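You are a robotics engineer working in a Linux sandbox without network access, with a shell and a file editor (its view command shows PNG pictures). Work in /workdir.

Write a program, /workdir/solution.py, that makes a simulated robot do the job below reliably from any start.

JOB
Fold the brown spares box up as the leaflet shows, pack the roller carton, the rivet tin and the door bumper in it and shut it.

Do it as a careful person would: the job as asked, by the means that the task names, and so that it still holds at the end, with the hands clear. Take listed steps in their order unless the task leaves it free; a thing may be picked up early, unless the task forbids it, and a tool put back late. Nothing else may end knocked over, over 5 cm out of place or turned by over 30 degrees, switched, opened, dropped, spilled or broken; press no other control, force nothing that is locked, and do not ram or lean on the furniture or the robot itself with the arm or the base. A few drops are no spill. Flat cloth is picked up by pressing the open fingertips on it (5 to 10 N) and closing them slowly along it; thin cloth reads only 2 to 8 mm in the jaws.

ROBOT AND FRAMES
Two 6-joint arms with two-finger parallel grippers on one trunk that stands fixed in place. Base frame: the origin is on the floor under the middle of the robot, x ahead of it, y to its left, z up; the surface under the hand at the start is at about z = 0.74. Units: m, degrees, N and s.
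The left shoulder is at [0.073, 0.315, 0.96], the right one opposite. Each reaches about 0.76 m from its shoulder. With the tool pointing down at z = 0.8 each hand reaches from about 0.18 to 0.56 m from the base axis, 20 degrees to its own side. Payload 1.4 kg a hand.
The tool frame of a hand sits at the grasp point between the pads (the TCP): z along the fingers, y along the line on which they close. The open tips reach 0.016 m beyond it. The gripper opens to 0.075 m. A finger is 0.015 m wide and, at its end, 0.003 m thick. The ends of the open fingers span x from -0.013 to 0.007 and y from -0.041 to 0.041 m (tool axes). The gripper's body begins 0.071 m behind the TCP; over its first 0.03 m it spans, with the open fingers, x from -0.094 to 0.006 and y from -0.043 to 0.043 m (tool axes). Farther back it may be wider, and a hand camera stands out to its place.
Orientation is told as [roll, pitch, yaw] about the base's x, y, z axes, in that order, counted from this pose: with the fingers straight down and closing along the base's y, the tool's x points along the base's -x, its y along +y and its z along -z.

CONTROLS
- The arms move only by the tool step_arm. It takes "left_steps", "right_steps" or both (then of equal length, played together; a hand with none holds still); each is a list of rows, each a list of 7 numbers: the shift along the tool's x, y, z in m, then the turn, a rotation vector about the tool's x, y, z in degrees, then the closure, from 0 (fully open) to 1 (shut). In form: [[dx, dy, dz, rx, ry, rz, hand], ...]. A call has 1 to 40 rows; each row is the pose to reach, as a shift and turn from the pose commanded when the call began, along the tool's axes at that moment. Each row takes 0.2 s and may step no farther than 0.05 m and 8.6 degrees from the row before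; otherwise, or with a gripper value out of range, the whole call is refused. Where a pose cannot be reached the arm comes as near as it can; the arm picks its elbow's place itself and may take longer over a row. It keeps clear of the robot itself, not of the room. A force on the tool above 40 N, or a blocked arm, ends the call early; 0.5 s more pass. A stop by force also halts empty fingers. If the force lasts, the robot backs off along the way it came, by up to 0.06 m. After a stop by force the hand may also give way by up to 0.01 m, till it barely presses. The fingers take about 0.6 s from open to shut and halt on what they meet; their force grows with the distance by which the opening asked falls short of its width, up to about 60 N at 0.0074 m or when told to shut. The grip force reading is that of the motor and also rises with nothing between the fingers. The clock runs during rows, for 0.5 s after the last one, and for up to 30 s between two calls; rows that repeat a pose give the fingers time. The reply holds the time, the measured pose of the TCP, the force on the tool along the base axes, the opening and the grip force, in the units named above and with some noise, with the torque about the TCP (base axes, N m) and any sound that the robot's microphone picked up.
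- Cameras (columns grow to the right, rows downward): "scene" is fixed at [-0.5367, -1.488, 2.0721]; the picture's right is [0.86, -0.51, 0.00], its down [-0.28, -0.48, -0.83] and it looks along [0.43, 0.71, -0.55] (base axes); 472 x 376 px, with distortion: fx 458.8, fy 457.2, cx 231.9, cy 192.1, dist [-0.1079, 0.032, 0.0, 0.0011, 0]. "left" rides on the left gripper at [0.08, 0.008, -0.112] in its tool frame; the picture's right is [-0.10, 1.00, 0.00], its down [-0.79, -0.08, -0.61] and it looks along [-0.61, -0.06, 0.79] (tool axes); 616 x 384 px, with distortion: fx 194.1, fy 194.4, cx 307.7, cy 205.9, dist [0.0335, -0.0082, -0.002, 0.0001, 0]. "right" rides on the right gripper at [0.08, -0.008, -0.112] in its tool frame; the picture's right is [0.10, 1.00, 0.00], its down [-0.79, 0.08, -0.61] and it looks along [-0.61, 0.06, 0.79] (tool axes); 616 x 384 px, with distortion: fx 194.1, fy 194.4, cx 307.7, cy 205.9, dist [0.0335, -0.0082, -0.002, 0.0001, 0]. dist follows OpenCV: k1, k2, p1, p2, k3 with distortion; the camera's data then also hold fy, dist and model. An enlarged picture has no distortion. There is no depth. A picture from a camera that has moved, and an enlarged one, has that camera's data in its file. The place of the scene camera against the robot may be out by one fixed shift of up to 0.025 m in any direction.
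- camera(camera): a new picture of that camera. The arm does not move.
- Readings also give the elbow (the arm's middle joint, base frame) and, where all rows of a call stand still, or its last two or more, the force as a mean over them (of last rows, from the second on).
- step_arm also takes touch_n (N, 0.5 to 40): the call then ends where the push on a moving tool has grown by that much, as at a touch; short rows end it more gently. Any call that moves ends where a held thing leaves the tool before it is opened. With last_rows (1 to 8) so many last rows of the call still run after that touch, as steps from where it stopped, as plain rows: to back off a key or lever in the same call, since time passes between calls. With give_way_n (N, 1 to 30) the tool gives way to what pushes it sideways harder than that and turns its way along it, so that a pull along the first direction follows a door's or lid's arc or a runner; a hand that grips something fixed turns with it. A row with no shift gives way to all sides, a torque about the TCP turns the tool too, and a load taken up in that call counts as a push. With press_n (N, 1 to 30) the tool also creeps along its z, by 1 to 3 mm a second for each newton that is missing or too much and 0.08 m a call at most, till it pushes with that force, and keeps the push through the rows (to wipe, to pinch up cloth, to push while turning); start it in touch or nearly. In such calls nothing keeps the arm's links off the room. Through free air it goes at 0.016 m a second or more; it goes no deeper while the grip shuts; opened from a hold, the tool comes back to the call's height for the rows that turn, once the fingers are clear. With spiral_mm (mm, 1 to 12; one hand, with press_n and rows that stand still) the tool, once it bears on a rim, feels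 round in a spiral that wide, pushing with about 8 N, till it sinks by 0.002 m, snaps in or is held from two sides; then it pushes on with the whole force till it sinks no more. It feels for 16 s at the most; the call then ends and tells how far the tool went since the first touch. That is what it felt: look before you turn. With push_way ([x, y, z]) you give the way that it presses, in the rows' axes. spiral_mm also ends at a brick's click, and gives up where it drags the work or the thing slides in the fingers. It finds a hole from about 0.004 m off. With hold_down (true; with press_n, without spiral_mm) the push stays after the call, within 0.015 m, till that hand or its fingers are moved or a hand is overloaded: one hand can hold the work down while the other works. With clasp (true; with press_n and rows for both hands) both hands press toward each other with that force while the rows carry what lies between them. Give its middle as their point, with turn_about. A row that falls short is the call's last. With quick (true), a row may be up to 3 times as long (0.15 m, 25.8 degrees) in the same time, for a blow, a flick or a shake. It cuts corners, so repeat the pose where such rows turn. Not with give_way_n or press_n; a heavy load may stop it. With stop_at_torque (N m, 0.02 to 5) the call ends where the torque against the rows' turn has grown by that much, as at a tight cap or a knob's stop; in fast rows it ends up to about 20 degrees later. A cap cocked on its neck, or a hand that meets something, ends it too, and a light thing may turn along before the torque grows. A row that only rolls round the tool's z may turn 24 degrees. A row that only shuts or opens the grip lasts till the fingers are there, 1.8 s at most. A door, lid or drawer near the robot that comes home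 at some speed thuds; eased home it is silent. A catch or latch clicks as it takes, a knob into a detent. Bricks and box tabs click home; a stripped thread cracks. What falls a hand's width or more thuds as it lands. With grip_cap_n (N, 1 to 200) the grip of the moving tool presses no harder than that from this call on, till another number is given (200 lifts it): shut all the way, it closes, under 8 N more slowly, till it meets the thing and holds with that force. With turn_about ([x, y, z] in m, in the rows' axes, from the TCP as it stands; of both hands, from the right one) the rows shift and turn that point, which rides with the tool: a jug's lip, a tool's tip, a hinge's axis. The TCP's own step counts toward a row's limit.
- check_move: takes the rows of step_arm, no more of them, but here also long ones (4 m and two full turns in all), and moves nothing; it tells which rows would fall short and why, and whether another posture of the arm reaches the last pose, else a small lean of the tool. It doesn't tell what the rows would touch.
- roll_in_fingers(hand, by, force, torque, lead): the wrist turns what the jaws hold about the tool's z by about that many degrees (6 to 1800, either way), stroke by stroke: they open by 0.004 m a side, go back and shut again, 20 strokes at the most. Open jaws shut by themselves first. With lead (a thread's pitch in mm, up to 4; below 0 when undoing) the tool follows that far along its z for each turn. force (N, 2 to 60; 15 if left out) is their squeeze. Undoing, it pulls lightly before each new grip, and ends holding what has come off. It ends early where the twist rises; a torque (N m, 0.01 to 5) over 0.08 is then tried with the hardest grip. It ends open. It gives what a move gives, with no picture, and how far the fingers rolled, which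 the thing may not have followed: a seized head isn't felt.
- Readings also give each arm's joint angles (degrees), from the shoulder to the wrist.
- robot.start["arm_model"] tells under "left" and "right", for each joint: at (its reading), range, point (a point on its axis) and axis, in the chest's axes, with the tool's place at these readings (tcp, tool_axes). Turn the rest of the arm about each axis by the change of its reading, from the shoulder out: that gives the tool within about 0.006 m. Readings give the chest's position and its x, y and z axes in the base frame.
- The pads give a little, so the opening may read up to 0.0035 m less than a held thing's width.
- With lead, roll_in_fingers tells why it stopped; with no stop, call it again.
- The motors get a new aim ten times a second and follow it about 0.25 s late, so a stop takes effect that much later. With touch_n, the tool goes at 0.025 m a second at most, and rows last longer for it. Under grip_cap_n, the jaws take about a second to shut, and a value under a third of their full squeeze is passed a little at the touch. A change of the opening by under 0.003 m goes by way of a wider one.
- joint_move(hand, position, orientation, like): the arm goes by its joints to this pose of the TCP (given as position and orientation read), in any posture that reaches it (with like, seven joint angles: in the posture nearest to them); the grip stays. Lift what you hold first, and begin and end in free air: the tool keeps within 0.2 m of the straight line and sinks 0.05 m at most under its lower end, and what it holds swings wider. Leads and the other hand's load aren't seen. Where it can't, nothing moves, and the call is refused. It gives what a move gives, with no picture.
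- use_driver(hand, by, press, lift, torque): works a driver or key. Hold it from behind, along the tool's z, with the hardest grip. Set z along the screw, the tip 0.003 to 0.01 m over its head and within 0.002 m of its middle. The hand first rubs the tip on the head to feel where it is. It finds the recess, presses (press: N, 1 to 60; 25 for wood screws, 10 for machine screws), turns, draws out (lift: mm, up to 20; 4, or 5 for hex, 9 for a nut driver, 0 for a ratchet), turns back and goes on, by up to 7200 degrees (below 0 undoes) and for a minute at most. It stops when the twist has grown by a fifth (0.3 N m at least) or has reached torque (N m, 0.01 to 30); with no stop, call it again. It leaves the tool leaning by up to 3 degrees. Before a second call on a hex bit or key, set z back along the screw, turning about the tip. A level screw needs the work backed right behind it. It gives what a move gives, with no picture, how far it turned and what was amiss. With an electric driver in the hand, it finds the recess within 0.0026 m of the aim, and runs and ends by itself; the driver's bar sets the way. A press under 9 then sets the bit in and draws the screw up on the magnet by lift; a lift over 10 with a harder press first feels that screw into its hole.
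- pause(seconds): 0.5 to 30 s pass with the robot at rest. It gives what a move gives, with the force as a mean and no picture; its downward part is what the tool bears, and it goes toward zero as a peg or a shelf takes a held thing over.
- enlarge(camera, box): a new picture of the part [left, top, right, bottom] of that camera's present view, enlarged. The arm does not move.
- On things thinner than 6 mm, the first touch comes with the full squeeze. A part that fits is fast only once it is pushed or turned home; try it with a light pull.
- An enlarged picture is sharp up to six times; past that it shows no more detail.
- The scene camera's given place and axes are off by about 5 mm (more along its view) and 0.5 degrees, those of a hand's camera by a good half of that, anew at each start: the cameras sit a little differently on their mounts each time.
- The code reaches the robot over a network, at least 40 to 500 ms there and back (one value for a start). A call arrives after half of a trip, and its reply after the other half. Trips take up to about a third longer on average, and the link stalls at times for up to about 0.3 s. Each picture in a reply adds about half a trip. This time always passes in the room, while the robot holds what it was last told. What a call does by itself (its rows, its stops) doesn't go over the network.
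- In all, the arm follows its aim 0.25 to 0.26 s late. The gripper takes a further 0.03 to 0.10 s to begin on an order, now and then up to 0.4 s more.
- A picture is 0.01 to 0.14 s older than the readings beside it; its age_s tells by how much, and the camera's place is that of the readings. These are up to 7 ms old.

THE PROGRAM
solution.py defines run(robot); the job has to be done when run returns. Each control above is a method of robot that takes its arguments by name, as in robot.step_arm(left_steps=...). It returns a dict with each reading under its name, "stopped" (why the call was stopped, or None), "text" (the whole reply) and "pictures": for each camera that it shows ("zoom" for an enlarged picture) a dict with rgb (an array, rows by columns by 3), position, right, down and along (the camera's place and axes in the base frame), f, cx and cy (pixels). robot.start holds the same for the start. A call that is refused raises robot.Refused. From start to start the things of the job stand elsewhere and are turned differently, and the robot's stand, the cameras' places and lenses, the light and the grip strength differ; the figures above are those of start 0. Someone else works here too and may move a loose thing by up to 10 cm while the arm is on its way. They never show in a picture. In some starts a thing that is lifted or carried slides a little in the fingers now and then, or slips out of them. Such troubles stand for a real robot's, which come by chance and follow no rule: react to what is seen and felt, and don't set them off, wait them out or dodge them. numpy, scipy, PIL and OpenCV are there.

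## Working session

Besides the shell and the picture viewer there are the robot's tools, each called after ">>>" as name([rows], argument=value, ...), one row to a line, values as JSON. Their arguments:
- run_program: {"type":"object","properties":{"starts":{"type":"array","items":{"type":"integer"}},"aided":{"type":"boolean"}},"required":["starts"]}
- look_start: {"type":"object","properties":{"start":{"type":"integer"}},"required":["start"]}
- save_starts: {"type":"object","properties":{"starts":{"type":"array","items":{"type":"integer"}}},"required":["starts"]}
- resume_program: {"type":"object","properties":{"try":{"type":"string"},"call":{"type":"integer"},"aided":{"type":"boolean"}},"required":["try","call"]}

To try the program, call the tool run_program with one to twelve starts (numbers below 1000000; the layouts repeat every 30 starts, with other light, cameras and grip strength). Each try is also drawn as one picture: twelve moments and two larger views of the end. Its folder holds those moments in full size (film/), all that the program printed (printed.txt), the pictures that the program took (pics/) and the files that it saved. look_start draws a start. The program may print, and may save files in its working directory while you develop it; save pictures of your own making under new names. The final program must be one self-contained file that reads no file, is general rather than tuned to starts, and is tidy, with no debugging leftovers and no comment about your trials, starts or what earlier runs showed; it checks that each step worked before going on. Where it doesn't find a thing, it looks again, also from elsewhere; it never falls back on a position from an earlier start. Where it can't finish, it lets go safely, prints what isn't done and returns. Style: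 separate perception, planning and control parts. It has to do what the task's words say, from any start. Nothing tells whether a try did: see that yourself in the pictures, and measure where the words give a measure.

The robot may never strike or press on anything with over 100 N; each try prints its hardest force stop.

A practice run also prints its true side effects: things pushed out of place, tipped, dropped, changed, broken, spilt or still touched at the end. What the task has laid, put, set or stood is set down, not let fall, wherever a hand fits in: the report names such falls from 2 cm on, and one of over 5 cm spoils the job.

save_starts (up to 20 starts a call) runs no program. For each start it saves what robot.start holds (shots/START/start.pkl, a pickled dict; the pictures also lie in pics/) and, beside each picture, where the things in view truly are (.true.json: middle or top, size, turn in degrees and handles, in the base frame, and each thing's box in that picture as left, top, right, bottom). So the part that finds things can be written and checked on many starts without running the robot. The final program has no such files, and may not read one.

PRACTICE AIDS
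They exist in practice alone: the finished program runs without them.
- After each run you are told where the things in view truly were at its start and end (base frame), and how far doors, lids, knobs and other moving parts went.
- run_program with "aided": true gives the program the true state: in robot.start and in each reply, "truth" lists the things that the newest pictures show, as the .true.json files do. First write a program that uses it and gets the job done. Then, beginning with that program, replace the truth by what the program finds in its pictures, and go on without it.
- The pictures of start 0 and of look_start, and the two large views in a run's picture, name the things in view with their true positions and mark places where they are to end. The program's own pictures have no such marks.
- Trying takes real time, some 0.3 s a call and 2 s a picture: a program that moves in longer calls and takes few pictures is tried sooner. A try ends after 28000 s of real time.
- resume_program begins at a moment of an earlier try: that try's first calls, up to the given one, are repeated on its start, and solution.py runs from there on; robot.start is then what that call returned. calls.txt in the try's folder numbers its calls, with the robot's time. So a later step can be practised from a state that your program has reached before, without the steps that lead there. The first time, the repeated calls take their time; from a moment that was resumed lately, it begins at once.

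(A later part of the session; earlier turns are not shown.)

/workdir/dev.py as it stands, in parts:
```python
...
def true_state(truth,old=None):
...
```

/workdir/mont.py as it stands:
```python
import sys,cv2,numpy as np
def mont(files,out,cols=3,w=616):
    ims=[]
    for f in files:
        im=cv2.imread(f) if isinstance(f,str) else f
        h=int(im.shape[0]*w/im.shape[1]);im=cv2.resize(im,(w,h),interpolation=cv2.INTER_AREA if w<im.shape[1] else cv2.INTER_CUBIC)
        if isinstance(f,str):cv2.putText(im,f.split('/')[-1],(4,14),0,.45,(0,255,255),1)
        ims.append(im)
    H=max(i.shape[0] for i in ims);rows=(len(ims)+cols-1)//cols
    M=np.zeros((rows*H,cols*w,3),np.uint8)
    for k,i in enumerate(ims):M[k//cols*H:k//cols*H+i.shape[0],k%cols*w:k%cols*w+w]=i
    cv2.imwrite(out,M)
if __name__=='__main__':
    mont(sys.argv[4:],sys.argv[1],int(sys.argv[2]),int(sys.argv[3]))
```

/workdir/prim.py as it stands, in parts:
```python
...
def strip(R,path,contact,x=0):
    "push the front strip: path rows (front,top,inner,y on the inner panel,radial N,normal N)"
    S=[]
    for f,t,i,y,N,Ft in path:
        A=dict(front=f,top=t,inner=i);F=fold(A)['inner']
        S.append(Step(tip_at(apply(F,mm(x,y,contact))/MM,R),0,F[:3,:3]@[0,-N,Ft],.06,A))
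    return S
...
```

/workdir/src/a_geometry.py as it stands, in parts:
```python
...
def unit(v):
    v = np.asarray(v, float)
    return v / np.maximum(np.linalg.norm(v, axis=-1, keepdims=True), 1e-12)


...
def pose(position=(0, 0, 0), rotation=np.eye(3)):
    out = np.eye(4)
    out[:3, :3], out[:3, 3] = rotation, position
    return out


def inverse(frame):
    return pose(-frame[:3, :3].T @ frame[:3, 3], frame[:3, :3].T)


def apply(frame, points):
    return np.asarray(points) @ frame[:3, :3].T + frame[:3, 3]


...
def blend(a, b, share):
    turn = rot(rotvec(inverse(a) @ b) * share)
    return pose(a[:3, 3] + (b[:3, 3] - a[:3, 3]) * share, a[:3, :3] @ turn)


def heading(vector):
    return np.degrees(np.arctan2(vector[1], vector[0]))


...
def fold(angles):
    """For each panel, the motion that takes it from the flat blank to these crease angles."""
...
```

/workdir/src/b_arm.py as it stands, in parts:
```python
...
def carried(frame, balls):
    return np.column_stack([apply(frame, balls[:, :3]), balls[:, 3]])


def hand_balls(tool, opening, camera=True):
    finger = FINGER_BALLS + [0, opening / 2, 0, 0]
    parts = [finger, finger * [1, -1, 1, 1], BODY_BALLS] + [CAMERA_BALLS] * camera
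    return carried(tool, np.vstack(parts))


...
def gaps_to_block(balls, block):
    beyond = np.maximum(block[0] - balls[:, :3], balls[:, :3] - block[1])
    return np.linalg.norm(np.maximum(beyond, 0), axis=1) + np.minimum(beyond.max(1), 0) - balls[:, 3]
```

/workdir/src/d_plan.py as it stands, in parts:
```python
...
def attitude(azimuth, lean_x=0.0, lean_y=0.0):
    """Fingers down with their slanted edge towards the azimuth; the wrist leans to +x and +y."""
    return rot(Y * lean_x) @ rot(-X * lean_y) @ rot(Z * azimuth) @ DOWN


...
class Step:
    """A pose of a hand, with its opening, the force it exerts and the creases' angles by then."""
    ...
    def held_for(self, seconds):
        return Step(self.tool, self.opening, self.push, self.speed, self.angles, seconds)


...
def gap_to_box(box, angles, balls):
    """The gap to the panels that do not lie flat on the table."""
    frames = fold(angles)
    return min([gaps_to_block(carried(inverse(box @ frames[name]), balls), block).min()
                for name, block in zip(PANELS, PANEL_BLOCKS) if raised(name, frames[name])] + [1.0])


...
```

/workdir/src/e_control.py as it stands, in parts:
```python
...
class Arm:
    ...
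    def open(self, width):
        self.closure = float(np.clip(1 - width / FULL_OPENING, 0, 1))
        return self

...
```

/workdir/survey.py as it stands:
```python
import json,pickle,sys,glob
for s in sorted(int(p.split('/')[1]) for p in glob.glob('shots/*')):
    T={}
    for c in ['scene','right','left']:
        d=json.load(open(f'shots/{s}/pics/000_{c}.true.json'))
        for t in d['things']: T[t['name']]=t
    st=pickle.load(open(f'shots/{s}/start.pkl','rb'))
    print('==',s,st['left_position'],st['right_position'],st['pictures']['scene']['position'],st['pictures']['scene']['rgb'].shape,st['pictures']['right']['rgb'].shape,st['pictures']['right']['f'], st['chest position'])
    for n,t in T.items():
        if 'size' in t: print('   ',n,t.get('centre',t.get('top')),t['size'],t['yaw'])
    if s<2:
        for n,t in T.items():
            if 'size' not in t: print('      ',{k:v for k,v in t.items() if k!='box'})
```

View /workdir/start0/pics/000_scene.png

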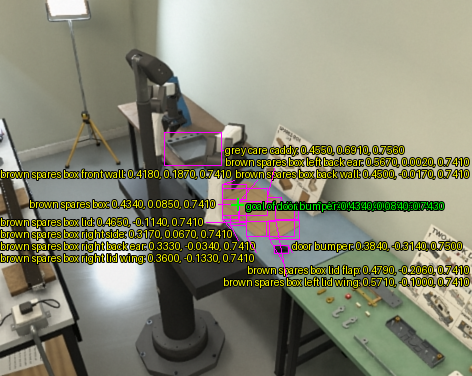

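```bash
cd /workdir && python mont.py /tmp/m.png 2 616 start0/pics/000_left.png start0/pics/000_right.png shots/24/pics/000_left.png shots/24/pics/000_right.png; ls pics | head -30; python survey.py | head -40
```

```text
== 0 [0.2617, 0.5885, 0.9543] [0.2686, -0.0572, 0.9824] [-0.5367 -1.488   2.0721] (376, 472, 3) (384, 616, 3) 194.1 [0.0001, -0.0001, 0.9599]
    brown spares box [0.434, 0.085, 0.741] [0.183, 0.153, 0.003] -171.0
    roller carton [0.456, 0.42, 0.751] [0.075, 0.048, 0.022] 120.0
    brown spares box inside [0.434, 0.084, 0.743] [0.156, 0.116] -171.0
    rivet tin [0.562, 0.345, 0.75] [0.046, 0.046, 0.02] -131.0
    door bumper [0.384, -0.314, 0.75] [0.06, 0.026, 0.021] 154.0
    grey care caddy [0.455, 0.691, 0.756] [0.283, 0.235, 0.032] -90.0
       {'name': 'brown spares box right back ear', 'centre': [0.333, -0.034, 0.741], 'handles': [[0.341, -0.056, 0.741]], 'moves': 'turns', 'axis': [-0.99, -0.15, 0.0], 'pivot': [0.328, -0.005, 0.741], 'now': 0.0, 'shut_open': [90.0, 0.0]}
       {'name': 'brown spares box right lid wing', 'centre': [0.36, -0.133, 0.741], 'handles': [[0.345, -0.148, 0.741]], 'moves': 'turns', 'axis': [-0.15, 0.99, 0.0], 'pivot': [0.379, -0.127, 0.741], 'now': 0.0, 'shut_open': [90.0, 0.0]}
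       {'name': 'brown spares box right side', 'centre': [0.317, 0.067, 0.741], 'moves': 'turns', 'axis': [-0.15, 0.99, 0.0], 'pivot': [0.344, 0.071, 0.741], 'now': 0.0, 'shut_open': [90.0, 0.0]}
       {'name': 'brown spares box back wall', 'centre': [0.45, -0.017, 0.741], 'moves': 'turns', 'axis': [-0.99, -0.15, 0.0], 'pivot': [0.446, 0.01, 0.741], 'now': -0.0, 'shut_open': [90.0, 0.0]}
       {'name': 'brown spares box lid', 'centre': [0.465, -0.114, 0.741], 'moves': 'turns', 'axis': [-0.99, -0.15, 0.0], 'pivot': [0.454, -0.043, 0.741], 'now': 0.0, 'shut_open': [90.0, 0.0]}
       {'name': 'brown spares box right front ear', 'centre': [0.302, 0.169, 0.741], 'handles': [[0.303, 0.192, 0.741]], 'moves': 'turns', 'axis': [0.99, 0.15, 0.0], 'pivot': [0.306, 0.14, 0.741], 'now': -0.0, 'shut_open': [90.0, 0.0]}
       {'name': 'brown spares box lid flap', 'centre': [0.479, -0.206, 0.741], 'handles': [[0.482, -0.221, 0.741]], 'moves': 'turns', 'axis': [-0.99, -0.15, 0.0], 'pivot': [0.476, -0.184, 0.741], 'now': 0.0, 'shut_open': [90.0, 0.0]}
       {'name': 'brown spares box front wall', 'centre': [0.418, 0.187, 0.741], 'moves': 'turns', 'axis': [0.99, 0.15, 0.0], 'pivot': [0.422, 0.161, 0.741], 'now': -0.0, 'shut_open': [90.0, 0.0]}
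       {'name': 'brown spares box left back ear', 'centre': [0.567, 0.002, 0.741], 'handles': [[0.56, -0.022, 0.741]], 'moves': 'turns', 'axis': [-0.99, -0.15, 0.0], 'pivot': [0.563, 0.031, 0.741], 'now': 0.0, 'shut_open': [90.0, 0.0]}
       {'name': 'brown spares box left lid wing', 'centre': [0.571, -0.1, 0.741], 'handles': [[0.59, -0.11, 0.741]], 'moves': 'turns', 'axis': [0.15, -0.99, 0.0], 'pivot': [0.551, -0.1, 0.741], 'now': 0.0, 'shut_open': [90.0, 0.0]}
== 1 [0.373, 0.1979, 0.9528] [0.2631, -0.0732, 1.0189] [-0.4979 -0.9764  1.8367] (376, 472, 3) (384, 616, 3) 194.1 [-0.0001, -0.0001, 0.9599]
    brown spares box [0.411, -0.002, 0.741] [0.183, 0.153, 0.003] 161.0
    roller carton [0.349, 0.299, 0.751] [0.075, 0.048, 0.022] -126.0
    brown spares box inside [0.411, -0.004, 0.743] [0.156, 0.116] 161.0
    rivet tin [0.454, 0.375, 0.75] [0.046, 0.046, 0.02] 134.0
    door bumper [0.462, -0.346, 0.75] [0.06, 0.026, 0.021] -88.0
       {'name': 'brown spares box right front ear', 'centre': [0.333, 0.133, 0.741], 'handles': [[0.345, 0.153, 0.741]], 'moves': 'turns', 'axis': [0.94, -0.33, 0.0], 'pivot': [0.323, 0.106, 0.741], 'now': -0.0, 'shut_open': [90.0, 0.0]}
       {'name': 'brown spares box inner wall', 'centre': [0.464, 0.152, 0.741], 'handles': [[0.47, 0.169, 0.741]], 'moves': 'turns', 'axis': [0.94, -0.33, 0.0], 'pivot': [0.456, 0.127, 0.741], 'now': -0.0, 'shut_open': [90.0, 0.0]}
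       {'name': 'brown spares box wall top', 'centre': [0.455, 0.124, 0.741], 'moves': 'turns', 'axis': [0.94, -0.33, 0.0], 'pivot': [0.454, 0.12, 0.741], 'now': -0.0, 'shut_open': [90.0, 0.0]}
       {'name': 'brown spares box front wall', 'centre': [0.445, 0.096, 0.741], 'moves': 'turns', 'axis': [0.94, -0.33, 0.0], 'pivot': [0.436, 0.07, 0.741], 'now': -0.0, 'shut_open': [90.0, 0.0]}
       {'name': 'brown spares box right side', 'centre': [0.299, 0.037, 0.741], 'moves': 'turns', 'axis': [0.33, 0.94, 0.0], 'pivot': [0.325, 0.028, 0.741], 'now': -0.0, 'shut_open': [90.0, 0.0]}
       {'name': 'brown spares box right back ear', 'centre': [0.266, -0.06, 0.741], 'handles': [[0.263, -0.083, 0.741]], 'moves': 'turns', 'axis': [-0.94, 0.33, 0.0], 'pivot': [0.275, -0.032, 0.741], 'now': 0.0, 'shut_open': [90.0, 0.0]}
       {'name': 'brown spares box right lid wing', 'centre': [0.243, -0.16, 0.741], 'handles': [[0.223, -0.167, 0.741]], 'moves': 'turns', 'axis': [0.33, 0.94, 0.0], 'pivot': [0.263, -0.164, 0.741], 'now': 0.0, 'shut_open': [90.0, 0.0]}
       {'name': 'brown spares box back wall', 'centre': [0.377, -0.1, 0.741], 'moves': 'turns', 'axis': [-0.94, 0.33, 0.0], 'pivot': [0.386, -0.074, 0.741], 'now': -0.0, 'shut_open': [90.0, 0.0]}
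       {'name': 'brown spares box lid', 'centre': [0.345, -0.192, 0.741], 'moves': 'turns', 'axis': [-0.94, 0.33, 0.0], 'pivot': [0.369, -0.125, 0.741], 'now': -0.0, 'shut_open': [90.0, 0.0]}
       {'name': 'brown spares box left front ear', 'centre': [0.556, 0.056, 0.741], 'handles': [[0.554, 0.081, 0.741]], 'moves': 'turns', 'axis': [0.94, -0.33, 0.0], 'pivot': [0.547, 0.028, 0.741], 'now': -0.0, 'shut_open': [90.0, 0.0]}
       {'name': 'brown spares box lid flap', 'centre': [0.315, -0.281, 0.741], 'handles': [[0.31, -0.295, 0.741]], 'moves': 'turns', 'axis': [-0.94, 0.33, 0.0], 'pivot': [0.322, -0.26, 0.741], 'now': 0.0, 'shut_open': [90.0, 0.0]}
== 2 [0.2684, 0.0452, 0.9863] [0.3348, -0.2101, 0.9521] [-0.0106 -1.1001  1.7036] (376, 472, 3) (384, 616, 3) 194.1 [-0.0003, -0.0, 0.96]
    brown spares box [0.444, -0.064, 0.741] [0.183, 0.153, 0.003] 172.0
    roller carton [0.407, 0.222, 0.751] [0.075, 0.048, 0.022] -109.0
    brown spares box inside [0.444, -0.066, 0.743] [0.156, 0.116] 172.0
    rivet tin [0.665, 0.037, 0.75] [0.046, 0.046, 0.02] 44.0
    door bumper [0.418, -0.616, 0.75] [0.06, 0.026, 0.021] 154.0Traceback (most recent call last):
  File "/workdir/survey.py", line 8, in <module>
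    print('==',s,st['left_position'],st['right_position'],st['pictures']['scene']['position'],st['pictures']['scene']['rgb'].shape,st['pictures']['right']['rgb'].shape,st['pictures']['right']['f'], st['chest position'])
    ~~~~~^^^^^^^^^^^^^^^^^^^^^^^^^^^^^^^^^^^^^^^^^^^^^^^^^^^^^^^^^^^^^^^^^^^^^^^^^^^^^^^^^^^^^^^^^^^^^^^^^^^^^^^^^^^^^^^^^^^^^^^^^^^^^^^^^^^^^^^^^^^^^^^^^^^^^^^^^^^^^^^^^^^^^^^^^^^^^^^^^^^^^^^^^^^^^^^^^^^^^^^^^^^^^^^^^^
BrokenPipeError: [Errno 32] Broken pipe
```

View /tmp/m.png

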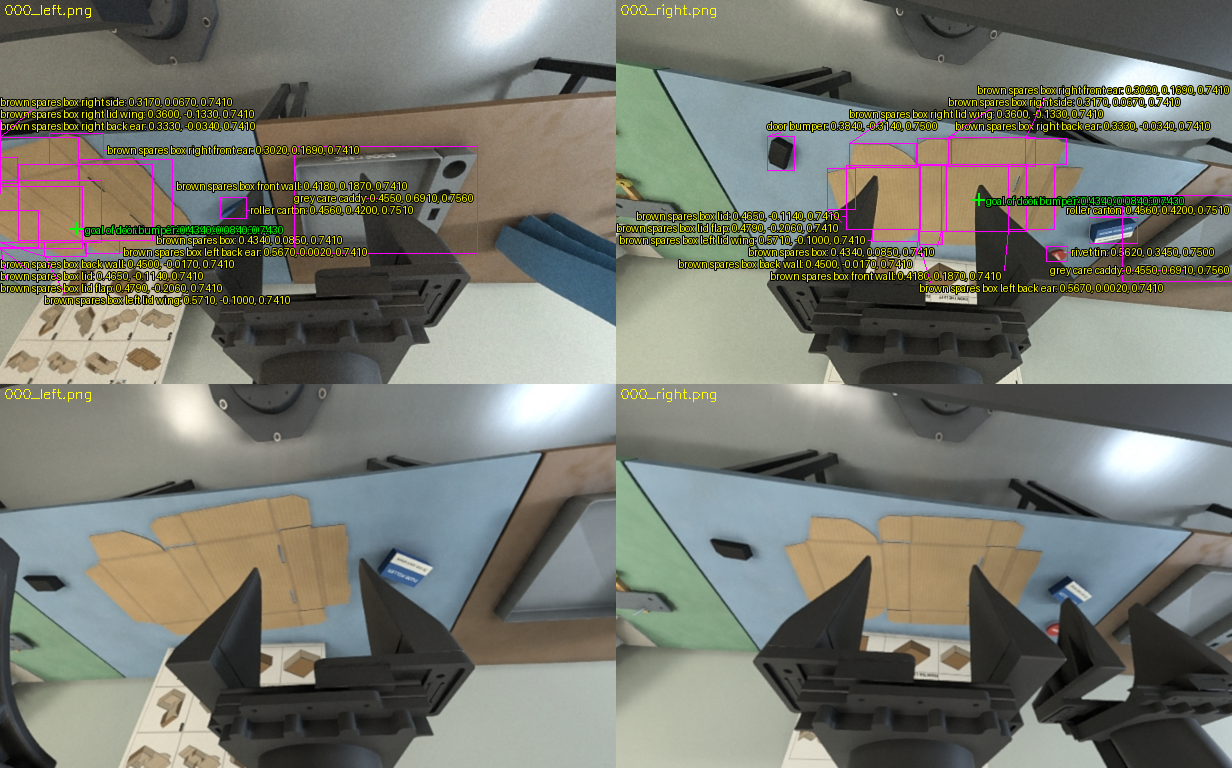

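```bash
cd /workdir && time python t_room.py; cat > t_lay.py <<'E'
from dev import *
import json
for n in range(30):
    T={}
    for c in ['scene','right','left']:
        for t in json.load(open(f'shots/{n}/pics/000_{c}.true.json'))['things']: T[t['name']]=t
    B,_=true_state(list(T.values()))
    print(n,(B[:2,3]*1000).astype(int),int(heading(B[:,0])),[(k[:9],*[int(v*1000) for v in t['centre'][:2]]) for k,t in T.items() if not k.startswith('brown')])
E
python t_lay.py
```

```text
0 2 [ 272  742  647 -463 1160  238  372]  | | |6,-6,73
1 2 [ 280  755  635 -518  945  248  438]  |2,0,93;1,2,87 |3,0,88;3,0,83 |1,10,78;5,6,74
2 2 [ 273  718  628 -657  940  157  440]  |5,-0,84 |1,0,79 |1,-5,73
3 2 [ 231  726  581 -459  940  178  438]  |5,-1,83* |1,0,78 |4,8,79
4 2 [ 277  792  647 -561 1165  326  367]  |3,-8,71 |2,0,79 |2,-1,78
5 1 [ 278  693  693 -556  935    0  935]  |3,2,87 |3,0,82 |
6 2 [ 232  727  587 -510 1120  247  439]  |2,-1,92;2,-5,88 |5,0,75 |1,7,79;859,61,79;6,-7,75
7 2 [ 270  720  635 -565  945  217  439]  |1,9,83 |1,0,90;1,0,92 |2,-4,83
8 2 [ 272  732  632 -656  934  376  272]  |3,2,90;5,-2,78 |4,0,82;7,0,78 |5,-13,73
9 2 [ 272  772  637 -566  945  322  429]  |3,1,93;3,5,69 |6,0,77 |2,-1,80
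10 2 [ 184  669  534 -465  945  292  424]  |2,3,90 |2,0,74 |2,-7,78
11 2 [ 277  677  677 -661  940    0  940]  |5,-2,92;3,2,79 | |
12 2 [ 179  634  529 -619  950  228  358]  |4,1,89;3,-5,84 |4,0,88;7,0,75 |2,-8,68
13 2 [ 237  707  577 -565  940  233  448]  |1,1,82;1,5,83 |4,0,84 |3,2,73
14 2 [ 175  690  530 -570  950  227  450]  |1,0,92 |4,0,71 |
15 2 [ 227  727  597 -464  945  202  329]  | |2,0,90;5,0,79 |2,2,72
16 2 [ 223  713  588 -614  945  212  359]  |3,2,91;3,4,91 |4,0,78 |3,6,79
17 2 [ 231  731  581 -658  940  222  459]  |2,-1,93;2,7,78 |3,0,96;4,0,81 |4,-0,80*
18 2 [ 277  767  647 -556  940  227  435]  |2,2,87;1,-2,85 |1,0,90;2,0,75 |6,11,77
19 2 [ 184  674  549 -608  940  299  456]  |2,0,90 |1,0,93 |2,-3,71
20 2 [ 271  761  636 -559  945  265  435]  |2,1,92 |1,0,90;3,0,72 |2,17,77;3,-5,72
21 2 [ 273  753  648 -559  940  225  432]  | |2,0,87;3,0,86 |3,-4,77
22 1 [ 272  772  637 -498  930  230  123]  | |4,0,73 |
23 2 [ 174  669  529 -655  945  353  409]  |1,-1,87;3,-1,84 |2,0,93 |2,5,72
24 2 [ 199  714  649 -513 1180  222  404]  |4,1,86 | |3,10,68
25 2 [ 274  679  679 -656  940    0  940]  |3,0,93;5,-2,91 |1,0,80 |4,-6,80
26 2 [ 185  670  530 -614  945  234  475]  |4,-1,93;1,7,69 |4,0,75 |1,5,82
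27 2 [ 182  667  537 -566  945  263  427]  |2,2,88;1,2,94 |5,0,78 |2,-11,76
28 2 [ 163  648  523 -671  955  267  355]  |2,0,88;3,2,86 |3,0,89;5,0,77 |1,-8,68
29 2 [ 179  659  529 -551  935  233  452]  | |2,0,90;5,0,88 |2,-6,82
0.7612783908843994
0 [434  85] 8 [('roller ca', 456, 420), ('rivet tin', 562, 345), ('door bump', 384, -314), ('grey care', 455, 691)]
1 [411  -1] -19 [('roller ca', 349, 299), ('rivet tin', 454, 375), ('door bump', 462, -346)]
2 [443 -63] -8 [('roller ca', 407, 222), ('rivet tin', 665, 37), ('door bump', 418, -616)]
3 [412  33] -18 [('roller ca', 375, 374), ('rivet tin', 466, 381), ('door bump', 359, -356)]
4 [455  71] 10 [('roller ca', 446, 313), ('rivet tin', 618, 262), ('door bump', 384, -414)]
5 [453 -30] -39 [('roller ca', 523, 220), ('rivet tin', 480, 319), ('door bump', 533, -345), ('grey care', 455, 591)]
6 [340  37] 1 [('roller ca', 311, 293), ('rivet tin', 497, 269), ('door bump', 457, -359)]
7 [452   0] -7 [('roller ca', 432, 239), ('rivet tin', 436, 351), ('door bump', 469, -365)]
8 [440 -81] -13 [('roller ca', 356, 158), ('rivet tin', 595, 172), ('door bump', 420, -512)]
9 [461  26] -10 [('roller ca', 416, 302), ('rivet tin', 606, 315), ('door bump', 403, -436)]
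10 [361  24] -11 [('roller ca', 400, 404), ('rivet tin', 490, 319), ('door bump', 335, -389)]
11 [ 459 -174] -15 [('roller ca', 417, 108), ('rivet tin', 569, 88), ('door bump', 535, -565), ('grey care', 455, 491)]
12 [360 -72] -10 [('roller ca', 360, 181), ('rivet tin', 487, 273), ('door bump', 521, -501)]
13 [373 -31] -18 [('roller ca', 361, 262), ('rivet tin', 457, 249), ('door bump', 388, -428)]
14 [346 -63] 11 [('roller ca', 268, 272), ('rivet tin', 545, 264), ('door bump', 304, -447), ('leaflet', 605, -95)]
15 [421  76] -12 [('roller ca', 478, 392), ('rivet tin', 345, 332), ('door bump', 300, -290)]
16 [430 -67] -8 [('roller ca', 306, 211), ('rivet tin', 503, 262), ('door bump', 293, -453)]
17 [ 415 -153] -17 [('roller ca', 281, 73), ('rivet tin', 369, 146), ('door bump', 327, -580)]
18 [ 423 -131] 157 [('roller ca', 364, 248), ('rivet tin', 495, 286), ('door bump', 376, -396)]
19 [350 -68] 9 [('roller ca', 329, 247), ('rivet tin', 232, 195), ('door bump', 360, -476)]
20 [427 -11] -10 [('roller ca', 437, 292), ('rivet tin', 338, 215), ('door bump', 522, -452)]
21 [451 -50] 0 [('roller ca', 547, 227), ('rivet tin', 370, 223), ('door bump', 461, -438)]
22 [472  -8] -1 [('roller ca', 450, 348), ('rivet tin', 642, 382), ('door bump', 427, -397)]
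23 [ 317 -161] 19 [('roller ca', 335, 123), ('rivet tin', 280, 221), ('door bump', 308, -559)]
24 [443   1] 3 [('roller ca', 434, 289), ('rivet tin', 554, 323), ('door bump', 408, -417)]
25 [445 -88] -27 [('roller ca', 343, 204), ('rivet tin', 507, 201), ('door bump', 404, -511), ('grey care', 455, 491)]
26 [ 313 -111] -2 [('roller ca', 380, 159), ('rivet tin', 564, 236), ('door bump', 345, -556), ('leaflet', 602, -123), ('grey care', 355, 541)]
27 [319   6] -5 [('roller ca', 273, 268), ('rivet tin', 463, 252), ('door bump', 460, -371)]
28 [ 360 -114] 4 [('roller ca', 285, 165), ('rivet tin', 395, 184), ('door bump', 532, -436)]
29 [364 -68] -7 [('roller ca', 438, 257), ('rivet tin', 244, 129), ('door bump', 317, -451)]
real	0m44.096s
user	0m54.677s
sys	0m1.873s
```

```bash
cd /workdir
cat > src/d_shapes.py <<'E'
from d_plan import *  # build: drop

# ======================================================================================
# Planning: the moves. Each is a list of phases in the box's frame, and begins with a phase
# of one step in free air. Places are in mm here.
# ======================================================================================

TIP_CORNERS = mm(*[(x, y, 0) for x in (6, -5) for y in (-2, 2)])
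WIDTH = {"inner": 49.7, "side": 52.5, "flap": 45.0, "wing": 45.0}


def tip_at(place, turn):
    """The tool's pose with the fingertips over a place and about as low as it."""
    return pose(mm(*place) - turn @ TIP - Z * 0.7 * (TIP_CORNERS @ turn[2]).min(), turn)


def touch_down(at, opening, weight):
    """Steps that land softly on at(0), coming from at(height), and then bear down."""
    return [Step(at(12), opening, speed=0.08), Step(at(6), opening, speed=0.03),
            Step(at(0), opening, speed=0.016), Step(at(0), opening, -3 * Z, 0.016),
            Step(at(0), opening, -weight * Z, 0.04)]


def hold(spot, weight, turn):
    """Bear down on a panel that lies flat."""
    def at(height):
        return tip_at((*spot, BOARD / MM + height), turn)

    return [[Step(at(70))], touch_down(at, 0.0, weight)]


def pinch(crease, top, along, turn):
    """Lift a flat edge: one finger stands inside the crease, the other one draws the edge up."""
    panel, width = PANELS[crease], WIDTH[crease.strip("+-")]
    inset = 11 if crease == "inner" else 14
    stand = panel.pivot / MM + np.abs(panel.axis) * along - panel.outward * inset + Z * 1.4
    wide, weight = (inset + width + 9) * MM, -20 * Z

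    def at(angle, opening=None, height=0):
        span = panel.outward * (inset + width * cos(angle)) + Z * (width * sin(angle) - BOARD / MM)
        span = unit(span) * opening / MM if opening else span
        slope = heading([span @ panel.outward, span[2]])
        return tip_at(stand + span / 2 + Z * height, rot(panel.axis * slope) @ turn)

    lift = touch_down(lambda height: at(0, wide, height), wide, 20) + [Step(at(0), 0, weight, 0.03, dwell=0.8)]
    lift += [Step(at(angle), 0, weight, 0.05, {crease: angle}) for angle in np.linspace(0, top, 8)[1:]]
    leave = [Step(at(top, wide), wide, weight, 0.03, dwell=0.2), Step(at(top, wide, 2), wide, speed=0.08),
             Step(at(top, wide, 20), wide), Step(at(0.3 * top, wide, 50), wide)]
    return [[Step(at(0, wide, 30), wide)], lift[:-1] + [lift[-1].held_for(2)], leave]


def rest_angle(top):
    """The angle to which a crease springs back after it was held at this one."""
    return 0.63 * (top - 10)


def push_over(crease, start, top, along, force, turn):
    """Fold a panel whose edge is off the table with the shut fingers, and ease it back."""
    panel, width = PANELS[crease], WIDTH[crease.strip("+-")]
    hinge = panel.pivot / MM + np.abs(panel.axis) * along
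    finger = heading([-turn[:, 2] @ panel.outward, -turn[2, 2]]) + 10

    def spoke(angle):
        return panel.outward * cos(angle) + Z * sin(angle)

    def at(angle, back=0, up=0):
        face = max(angle, finger)
        place = hinge + width * spoke(angle) - 12 * spoke(face) - 4.4 * spoke(face + 90)
        return tip_at(np.maximum(place, [-np.inf, -np.inf, 0.5]) + panel.outward * back + Z * up, turn)

    def push(angle):
        return (np.interp(angle - start, [0, 25], [0, force]) * spoke(angle + 90)
                - np.interp(angle, [20, 60, 90, 130], [4, 2.5, 1.5, 0]) * spoke(angle))

    rest = max(start, rest_angle(top))
    over = [Step(at(start, 16, 8)), Step(at(start, 16), speed=0.02), Step(at(start), 0, push(start), 0.03)]
    over += [Step(at(angle), 0, push(angle), 0.06, {crease: angle})
             for angle in np.linspace(start, top, int(abs(top - start) / 8) + 2)[1:]]
    back = [Step(at(angle), 0, push(angle) * share, 0.08, {crease: angle})
            for angle, share in np.linspace((top, 1), (rest, 0), 7)[1:]]
    return [[Step(at(start, 16, 35))], over,
            back + [Step(at(rest, 10, up), angles={crease: rest}) for up in (0, 45)]]


def ear_name(side, end):
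    return ("front" if end > 0 else "back") + " ear" + "+-"[side < 0]


def on_ear(side, end, wall, ear, up=0):
    """The place at which an ear is gripped, and the angles of the two creases that carry it."""
    name = ear_name(side, end)
    angles = {name: ear, PANELS[name].parent: wall}
    return apply(fold(angles)[name], mm(side * (119 + up), end * 114, 1.4)) / MM, angles


def twist_ear(side, end, wall, start, top, slack, turn):
    """Take an ear between the fingers and swing it in. The hand begins turned ahead by the slack."""
    def step(wall, ear, opening, up=0):
        place, angles = on_ear(side, end, wall, ear, up)
        turned = rot(Y * side * 10) @ rot(Z * side * end * max(ear, slack)) @ turn
        return Step(tip_at(place, turned), opening * MM, speed=0.08, angles=angles)

    rest = rest_angle(top) - 2
    swing = [step(np.interp(ear - start, [0, 20], [wall, 80]), ear, 1.5 + 0.6 * max(0, slack - ear))
             for ear in np.linspace(start, top, int(abs(top - start) / 7) + 2)]
    back = [step(80, ear, 1.5) for ear in np.linspace(top, rest, 6)]
    return [[step(wall, start, 45, 50)], [step(wall, start, 45)] + swing + [swing[-1].held_for(5)],
            back + [step(wall, rest, 30).held_for(0.2), step(wall, rest, 30, 50)]]


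def bear_on_ear(side, wall, ear):
    """Grip a back ear and press it on the floor, which stands its side wall upright."""
    def step(wall, opening, up=0, weight=0, speed=0.08):
        place, angles = on_ear(side, -1, wall, ear)
        turn = rot(Y * side * (86 - wall)) @ attitude(side * (90 - ear), -8)
        return Step(tip_at(place + Z * up, turn), opening * MM, -weight * Z, speed, angles)

    return [[step(wall, 30, 50)],
            [step(wall, 30), step(wall, 0).held_for(0.6), step(92, 0, 0, 5, 0.03), step(92, 0, 0, 14, 0.05)],
            [step(92, 0, 0, 2, 0.1), step(92, 30), step(92, 30, 5)], [step(92, 30, 60)]]


# ---- Strokes across the front and back creases. A row holds the place (y, z) of one fingertip,
# the hand's lean towards +y, its opening and the force (y, z) that it exerts.

def stroke(rows, finger, lean_x=0, parts=4, speed=0.05):
    """Steps from the first row on. The finger is 1 for the one towards +y, else -1."""
    rows, steps = np.array(rows, float), []
    between = [np.linspace(a, b, parts + 1)[1:] for a, b in zip(rows, rows[1:])]
    for y, z, lean, opening, *push in np.vstack(between or rows):
        turn = attitude(0, lean_x, lean)
        place = mm(0, y, z) - turn @ (TIP + Y * finger * opening * MM / 2)
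        steps.append(Step(pose(place, turn), opening * MM, (0, *push), speed))
    return steps


def outside(panel, distance, **angles):
    """The place (y, z) on a panel's outer face at this distance from its crease."""
    flat = PANELS[panel].pivot * Y + PANELS[panel].outward * distance * MM
    return apply(fold(angles)[panel], flat)[1:] / MM


def on_inner(front, top, inner, distance):
    place = outside("inner", distance, front=front, top=top, inner=inner)
    return place + [2 * max(0, sin(front + top + inner)), 0]


def roll_front(angles):
    """Raise the front wall, roll the inner wall over it and lever its tabs into their slots."""
    now = np.array([angles["front"], angles["top"], angles["inner"]])

    def on(front, top, inner, distance):
        return on_inner(*np.maximum((front, top, inner), now), distance)

    def leaning_on(top, distance, lean, heel, push):
        place, slope = on(91, top, 26, distance), np.maximum((91, top, 26), now).sum()
        return (*place, lean, (heel - place[0]) / cos(lean), push - 5 * max(sin(slope), 0), 5 * cos(slope))

    def astride(top, inner, *push):
        place = on(91, top, inner, 33)
        span = np.array([77.3 - place[0], place[1] - 25])
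        return (*place, heading(span), np.hypot(*span), *push)

    def levering(lean, opening, *push):
        gap = opening + 1.5
        return (77.9 + 29 * sin(lean) - gap * cos(lean), 54 - 29 * cos(lean) - gap * sin(lean),
                -lean, opening, *push)

    upright = [(*on(70, 15, 15, 31), 25, 36, -2, -2), (*on(82, 16, 15, 31), 22, 36, -2, -1),
               leaning_on(28, 32, 15, 90, 0), leaning_on(42, 32, 10, 90, -0.5)]
    if now[0] < 20:
        edge = outside("inner", 50, **angles)
        y, z = edge[0] - 2, max(2.5, edge[1] - 10)
        entry = [(y + 13, z + 34, 42, 0, 0, 0), (y + 13, z + 6, 42, 0, 0, 0),
                 (y + 13, z, 42, 0, 0, 0), (y, z, 42, 0, -4.5, 0)]
        rising = [(*on(10, 12, 14, 46), 42, 0, -4.5, 1), (*on(30, 15, 15, 44), 38, 0, -3, 0.5),
                  (*on(55, 15, 15, 43), 30, 36, -2, 0)]
    else:
        y, z = on(0, 0, 0, 31)
        entry = [(y + 25, z + 35, 30, 20, 0, 0), (y + 15, z + 8, 30, 20, 0, 0), (y, z, 30, 20, -1, 0)]
        rising = []
    over = [leaning_on(66, 33, 15, 92, -1.5), leaning_on(86, 33, 20, 87, -2.5),
            astride(90, 28, -4, -4), astride(90, 46, -4, -4), astride(88, 66, -2, -6)]
    home = [levering(8, 18, 0, -9), levering(13, 13, 2, -10), levering(16, 11, 3, -10), levering(22, 19, 2, -12)]
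    return [stroke(entry[:1], -1),
            stroke(entry[:2], -1, parts=1, speed=0.1) + stroke(entry[1:], -1, parts=1, speed=0.025)
            + stroke(entry[-1:] + rising + upright, -1),
            stroke(upright[-1:] + over, -1), stroke(over[-1:] + home, -1),
            stroke(home[-1:] + [(52, 28, -10, 44, 0, 0), (52, 90, 0, 44, 0, 0)], -1)]


def lift_by_flap(angles):
    """Grip the lid's flap and swing the lid up with it, so that the back wall leaves the table."""
    def step(back, opening=0, distance=16):
        back = max(back, angles["back"])
        lid = max(min(back, 7), angles["lid"])
        flap = angles["flap"] - np.interp(back, [20, 55], [0, 22])
        turn = rot(X * (90 - back - lid - flap)) @ attitude(0, -10 - back / 4)
        place = mm(-40, *outside("flap", distance, back=back, lid=lid, flap=flap))
        return Step(pose(place - turn @ (TIP - Y * BOARD / 2), turn), opening * MM)

    up = [step(back) for back in range(5, 56, 5)]
    return [[step(0, 30, 70)], [step(0, 30), step(0).held_for(0.8)] + up + [up[-1].held_for(5)],
            up[:4:-1] + [step(28), step(26, 30).held_for(0.4), step(26, 30, 70)]]


def on_lid(back, lid, distance, lean, opening, force=None):
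    """A row that pushes the lid from behind, somewhat downward so that the box does not tip."""
    force = force or min(200 / distance, np.interp(lid, [7, 12], [1.7, 9]))
    slope = back + lid
    return (*outside("lid", distance, back=back, lid=lid), lean, opening,
            force * (sin(slope) + 0.35 * cos(slope)), force * (cos(slope) - 0.35 * sin(slope)))


def raise_back(angles):
    """Push the lid from behind until the back wall is upright, and ease it back."""
    y, z = outside("lid", 70, **angles)
    up = [(y - 80, z - 5, -62, 0, 0, 0), (y, z, -62, 0, 0, 0), on_lid(50, 4, 70, -60, 0),
          on_lid(70, 4, 70, -50, 0), on_lid(90, 6, 70, -45, 0), on_lid(90, 12, 70, -45, 0),
          on_lid(90, 30, 70, -40, 0)]
    y, z = outside("lid", 70, back=47, lid=12)
    down = [up[-1], on_lid(70, 20, 70, -45, 0, 1), (y, z, -50, 0, 0, 0), (y - 25, z, -50, 0, 0, 0)]
    push = stroke(up, 1, -8, speed=0.07)
    return [stroke(up[:1], 1, -8), push + [push[-1].held_for(6)], stroke(down, 1, -8, speed=0.07)]


def close_lid(angles):
    """The moves of the hand at the front and the hand at the back; their phases match step by step.

    The hand at the back swings the lid down. The other one backs up the front wall, and then
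    tucks the flap in behind it.
    """
    def astride(lid, *push, gap=0):
        place = outside("lid", 42, back=90, lid=lid)
        span = place - [-78 - gap, 42]
        return (*place, -heading(span), np.hypot(*span), *push)

    def on_flap(lid, flap, force):
        y, z = outside("flap", 24, back=90, lid=lid, flap=flap)
        return y + 2, z, 45, 0, force * cos(lid + flap), -force * sin(lid + flap) - 0.5

    def swung(back, lid, *rest):
        return on_lid(max(back, angles["back"]), np.clip(angles["lid"], lid, 60), *rest)

    y, z = outside("lid", 48, **angles)
    slope = angles["back"] + angles["lid"]
    behind = [(y - 25 * sin(slope), z + 3 - 25 * min(cos(slope), 0), -55, 0, 0, 0), (y, z, -55, 0, 0, 0)]
    swing = [swung(70, 20, 47, -48, 15, 1.6), swung(90, 30, 45, -45, 45), swung(90, 50, 43, -42, 50),
             astride(66, 1.5, -4.5, gap=3)]
    tuck = [on_flap(68, 85, 2.2), on_flap(68, 106, 3.6), on_flap(76, 106, 3.6), on_flap(81, 103, 3.4)]
    y, z = tuck[-1][:2]
    front = [[(125, 80, 45, 0, 0, 0)], [(95, 43, 45, 0, 0, 0), (80, 43, 45, 0, 0, 0)],
             [(80, 43, 45, 0, -0.9 * row[4], 0) for row in swing],
             [(125, 55, 50, 0, 0, 0), (120, 115, 50, 0, 0, 0)],
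             [on_flap(68, angles["flap"], 0)] + tuck,
             [(y + 15, z + 4, 45, 0, 0, 0), (y + 15, z + 40, 30, 0, 0, 0), (50, z + 40, 10, 22, 0, 0)],
             [(51, 64, 0, 21, 0, -1), (51, 56, 0, 21, 0, -2), (51, 56, 0, 21, -2, -14)],
             [(51, 56, 0, 21, 0, -10)] * 2, [(51, 56, 0, 21, 0, 0), (60, 130, 10, 21, 0, 0)]]
    back = [behind[:1], behind[1:] * 2, swing, [astride(66, 1, -4.5, gap=3)] * 2,
            [astride(66, 1, -4.5, gap=3), astride(66, 2.2, -4), astride(66, 3.6, -3),
             astride(75, 3.6, -3), astride(81, 3.4, -3)],
            [astride(81, 1.5, -4.5)] * 3, [astride(86, 2, -4), astride(88, 2, -4), astride(88, 4, -4)],
            [astride(88, 0, 0), (-70, 120, -25, 60, 0, 0)], [(-70, 120, -25, 60, 0, 0)] * 2]
    return [[stroke(phases[0], finger, -8)]
            + [stroke(a[-1:] + b, finger, -8, 5, 0.07) for a, b in zip(phases, phases[1:])]
            for phases, finger in ((front, -1), (back, 1))]


# ---- Carrying things

def grasps(thing):
    """Poses of the tool in a thing's frame, with the width between the fingers; the surest first."""
    if thing.is_round:
        ways = itertools.product([0], (0, -15, -28, -38), range(0, 360, 30))
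    else:
        ways = [*itertools.product([0], (0, -15, 15, -30), (0, 180)),
                *itertools.product([0], (0, -15, -30), (90, 270) * bool(thing.size[0] < 63 * MM)),
                *itertools.product((10, -10, 18, -18), (0, -20), (0, 180))]
    for roll, tilt, azimuth in ways:
        turn = rot(Z * azimuth) @ attitude(0, tilt, roll)
        middle = Z * (thing.size[2] / 2 + 2 * MM)
        yield pose(middle - turn @ mm(-3, 0, 8), turn), thing.size[1 - azimuth // 90 % 2]


def carry(world, thing, goal, grasp, width):
    """Take a thing to the goal, no higher above the table than it has to be."""
    def step(frame, height, opening, speed=0.1, **rest):
        return Step(inverse(world.box) @ pose(Z * height * MM) @ frame @ grasp, opening, speed=speed, **rest)

    def clear(frame, height):
        frame = pose(Z * height * MM) @ frame
        balls = np.vstack([thing.balls(frame), hand_balls(frame @ grasp, width)])
        return min([gap_to_box(world.box, world.angles, balls)]
                   + [other.gaps(balls).min() for other in world.others(thing)]) > 12 * MM

    count = int(np.linalg.norm((goal - thing.frame)[:3, 3]) / 0.03) + 5
    frames = [blend(thing.frame, goal, share) for share in np.linspace(0, 1, count)]
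    heights = [next((height for height in (14, 40, 75) if clear(frame, height)), 90) for frame in frames]
    heights = [max(heights[max(k - 1, 0):k + 2]) for k in range(count)]
    wide, ajar = min(width + 26 * MM, FULL_OPENING), min(width + 10 * MM, FULL_OPENING)
    return [[step(thing.frame, max(heights[0], 55), FULL_OPENING)],
            [step(thing.frame, 25, wide), step(thing.frame, 0, wide, 0.04, dwell=0.2),
             step(thing.frame, 0, 0, dwell=1)],
            [step(thing.frame, 8, 0, 0.04)] + [step(*place, 0) for place in zip(frames, heights)],
            [step(goal, 14, 0, 0.06), step(goal, 0, 0, 0.016), step(goal, 0, 0, 0.016, push=-1.5 * Z, dwell=0.4)],
            [step(goal, 0, 0), step(goal, 0, ajar, dwell=0.6), step(goal, 30, ajar, 0.06), step(goal, 80, ajar)]]


WORK_ZONE = mm([(-178, -335, 0), (178, 140, 50)], [(-100, 0, 0), (100, 196, 50)], [(-25, -400, 0), (55, 240, 50)])


def work_zone_gaps(start, goal, balls):
    """To all that the box sweeps on its way to the goal, and to the room for folding it there."""
    swept = [(blend(start, goal, share), block) for share in np.linspace(0, 1, 5) for block in PANEL_BLOCKS]
    flat = balls * [1, 1, 0, 1] + [0, 0, TABLE_Z, 0]
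    return np.min([gaps_to_block(carried(inverse(frame), flat), block)
                   for frame, block in swept + [(goal, block) for block in WORK_ZONE]], 0)


def parking_places(world, thing, workplace):
    """Places for a thing near the left hand and out of the way, the roomiest first."""
    room = world.room
    frames = [pose([x, y, TABLE_Z], rot(Z * yaw)) for x in np.arange(0.27, 0.62, 0.015)
              for y in np.arange(0.1, 0.45, 0.015) for yaw in (0, 90)]
    balls = np.array([thing.balls(frame) for frame in frames])
    flat = balls.reshape(-1, 4)
    gaps = [work_zone_gaps(world.box, workplace, flat), room.gaps(flat) - 50 * MM,
            np.minimum(flat[:, 0] - room.near, room.left - flat[:, 1]) - 5 * MM]
    gaps += [other.gaps(flat) - 15 * MM for other in world.others(thing)]
    reach = np.array([np.linalg.norm((frame[:3, 3] - ARM_BASE["left"])[:2]) for frame in frames])
    merits = np.minimum(np.min(gaps, 0).reshape(balls.shape[:2]).min(1), 30 * MM) - 0.08 * np.abs(reach - 0.36)
    return [frames[k] @ pose(rotation=rot(Z * yaw)) for k in np.argsort(-merits)[:3]
            for yaw in (range(0, 360, 60) if thing.is_round else (0, 180))]


def handover_places(world):
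    """A place on the flat blank that both hands reach."""
    spot = np.clip(apply(inverse(world.box), [0.35, 0, 0]), mm(-50, -220, 2.8), mm(50, 130, 2.8))
    return [world.box @ pose(spot, rot(Z * yaw)) for yaw in (0, 180, 45, 225, 90, 270)]
E
```

```text
(no output)
```

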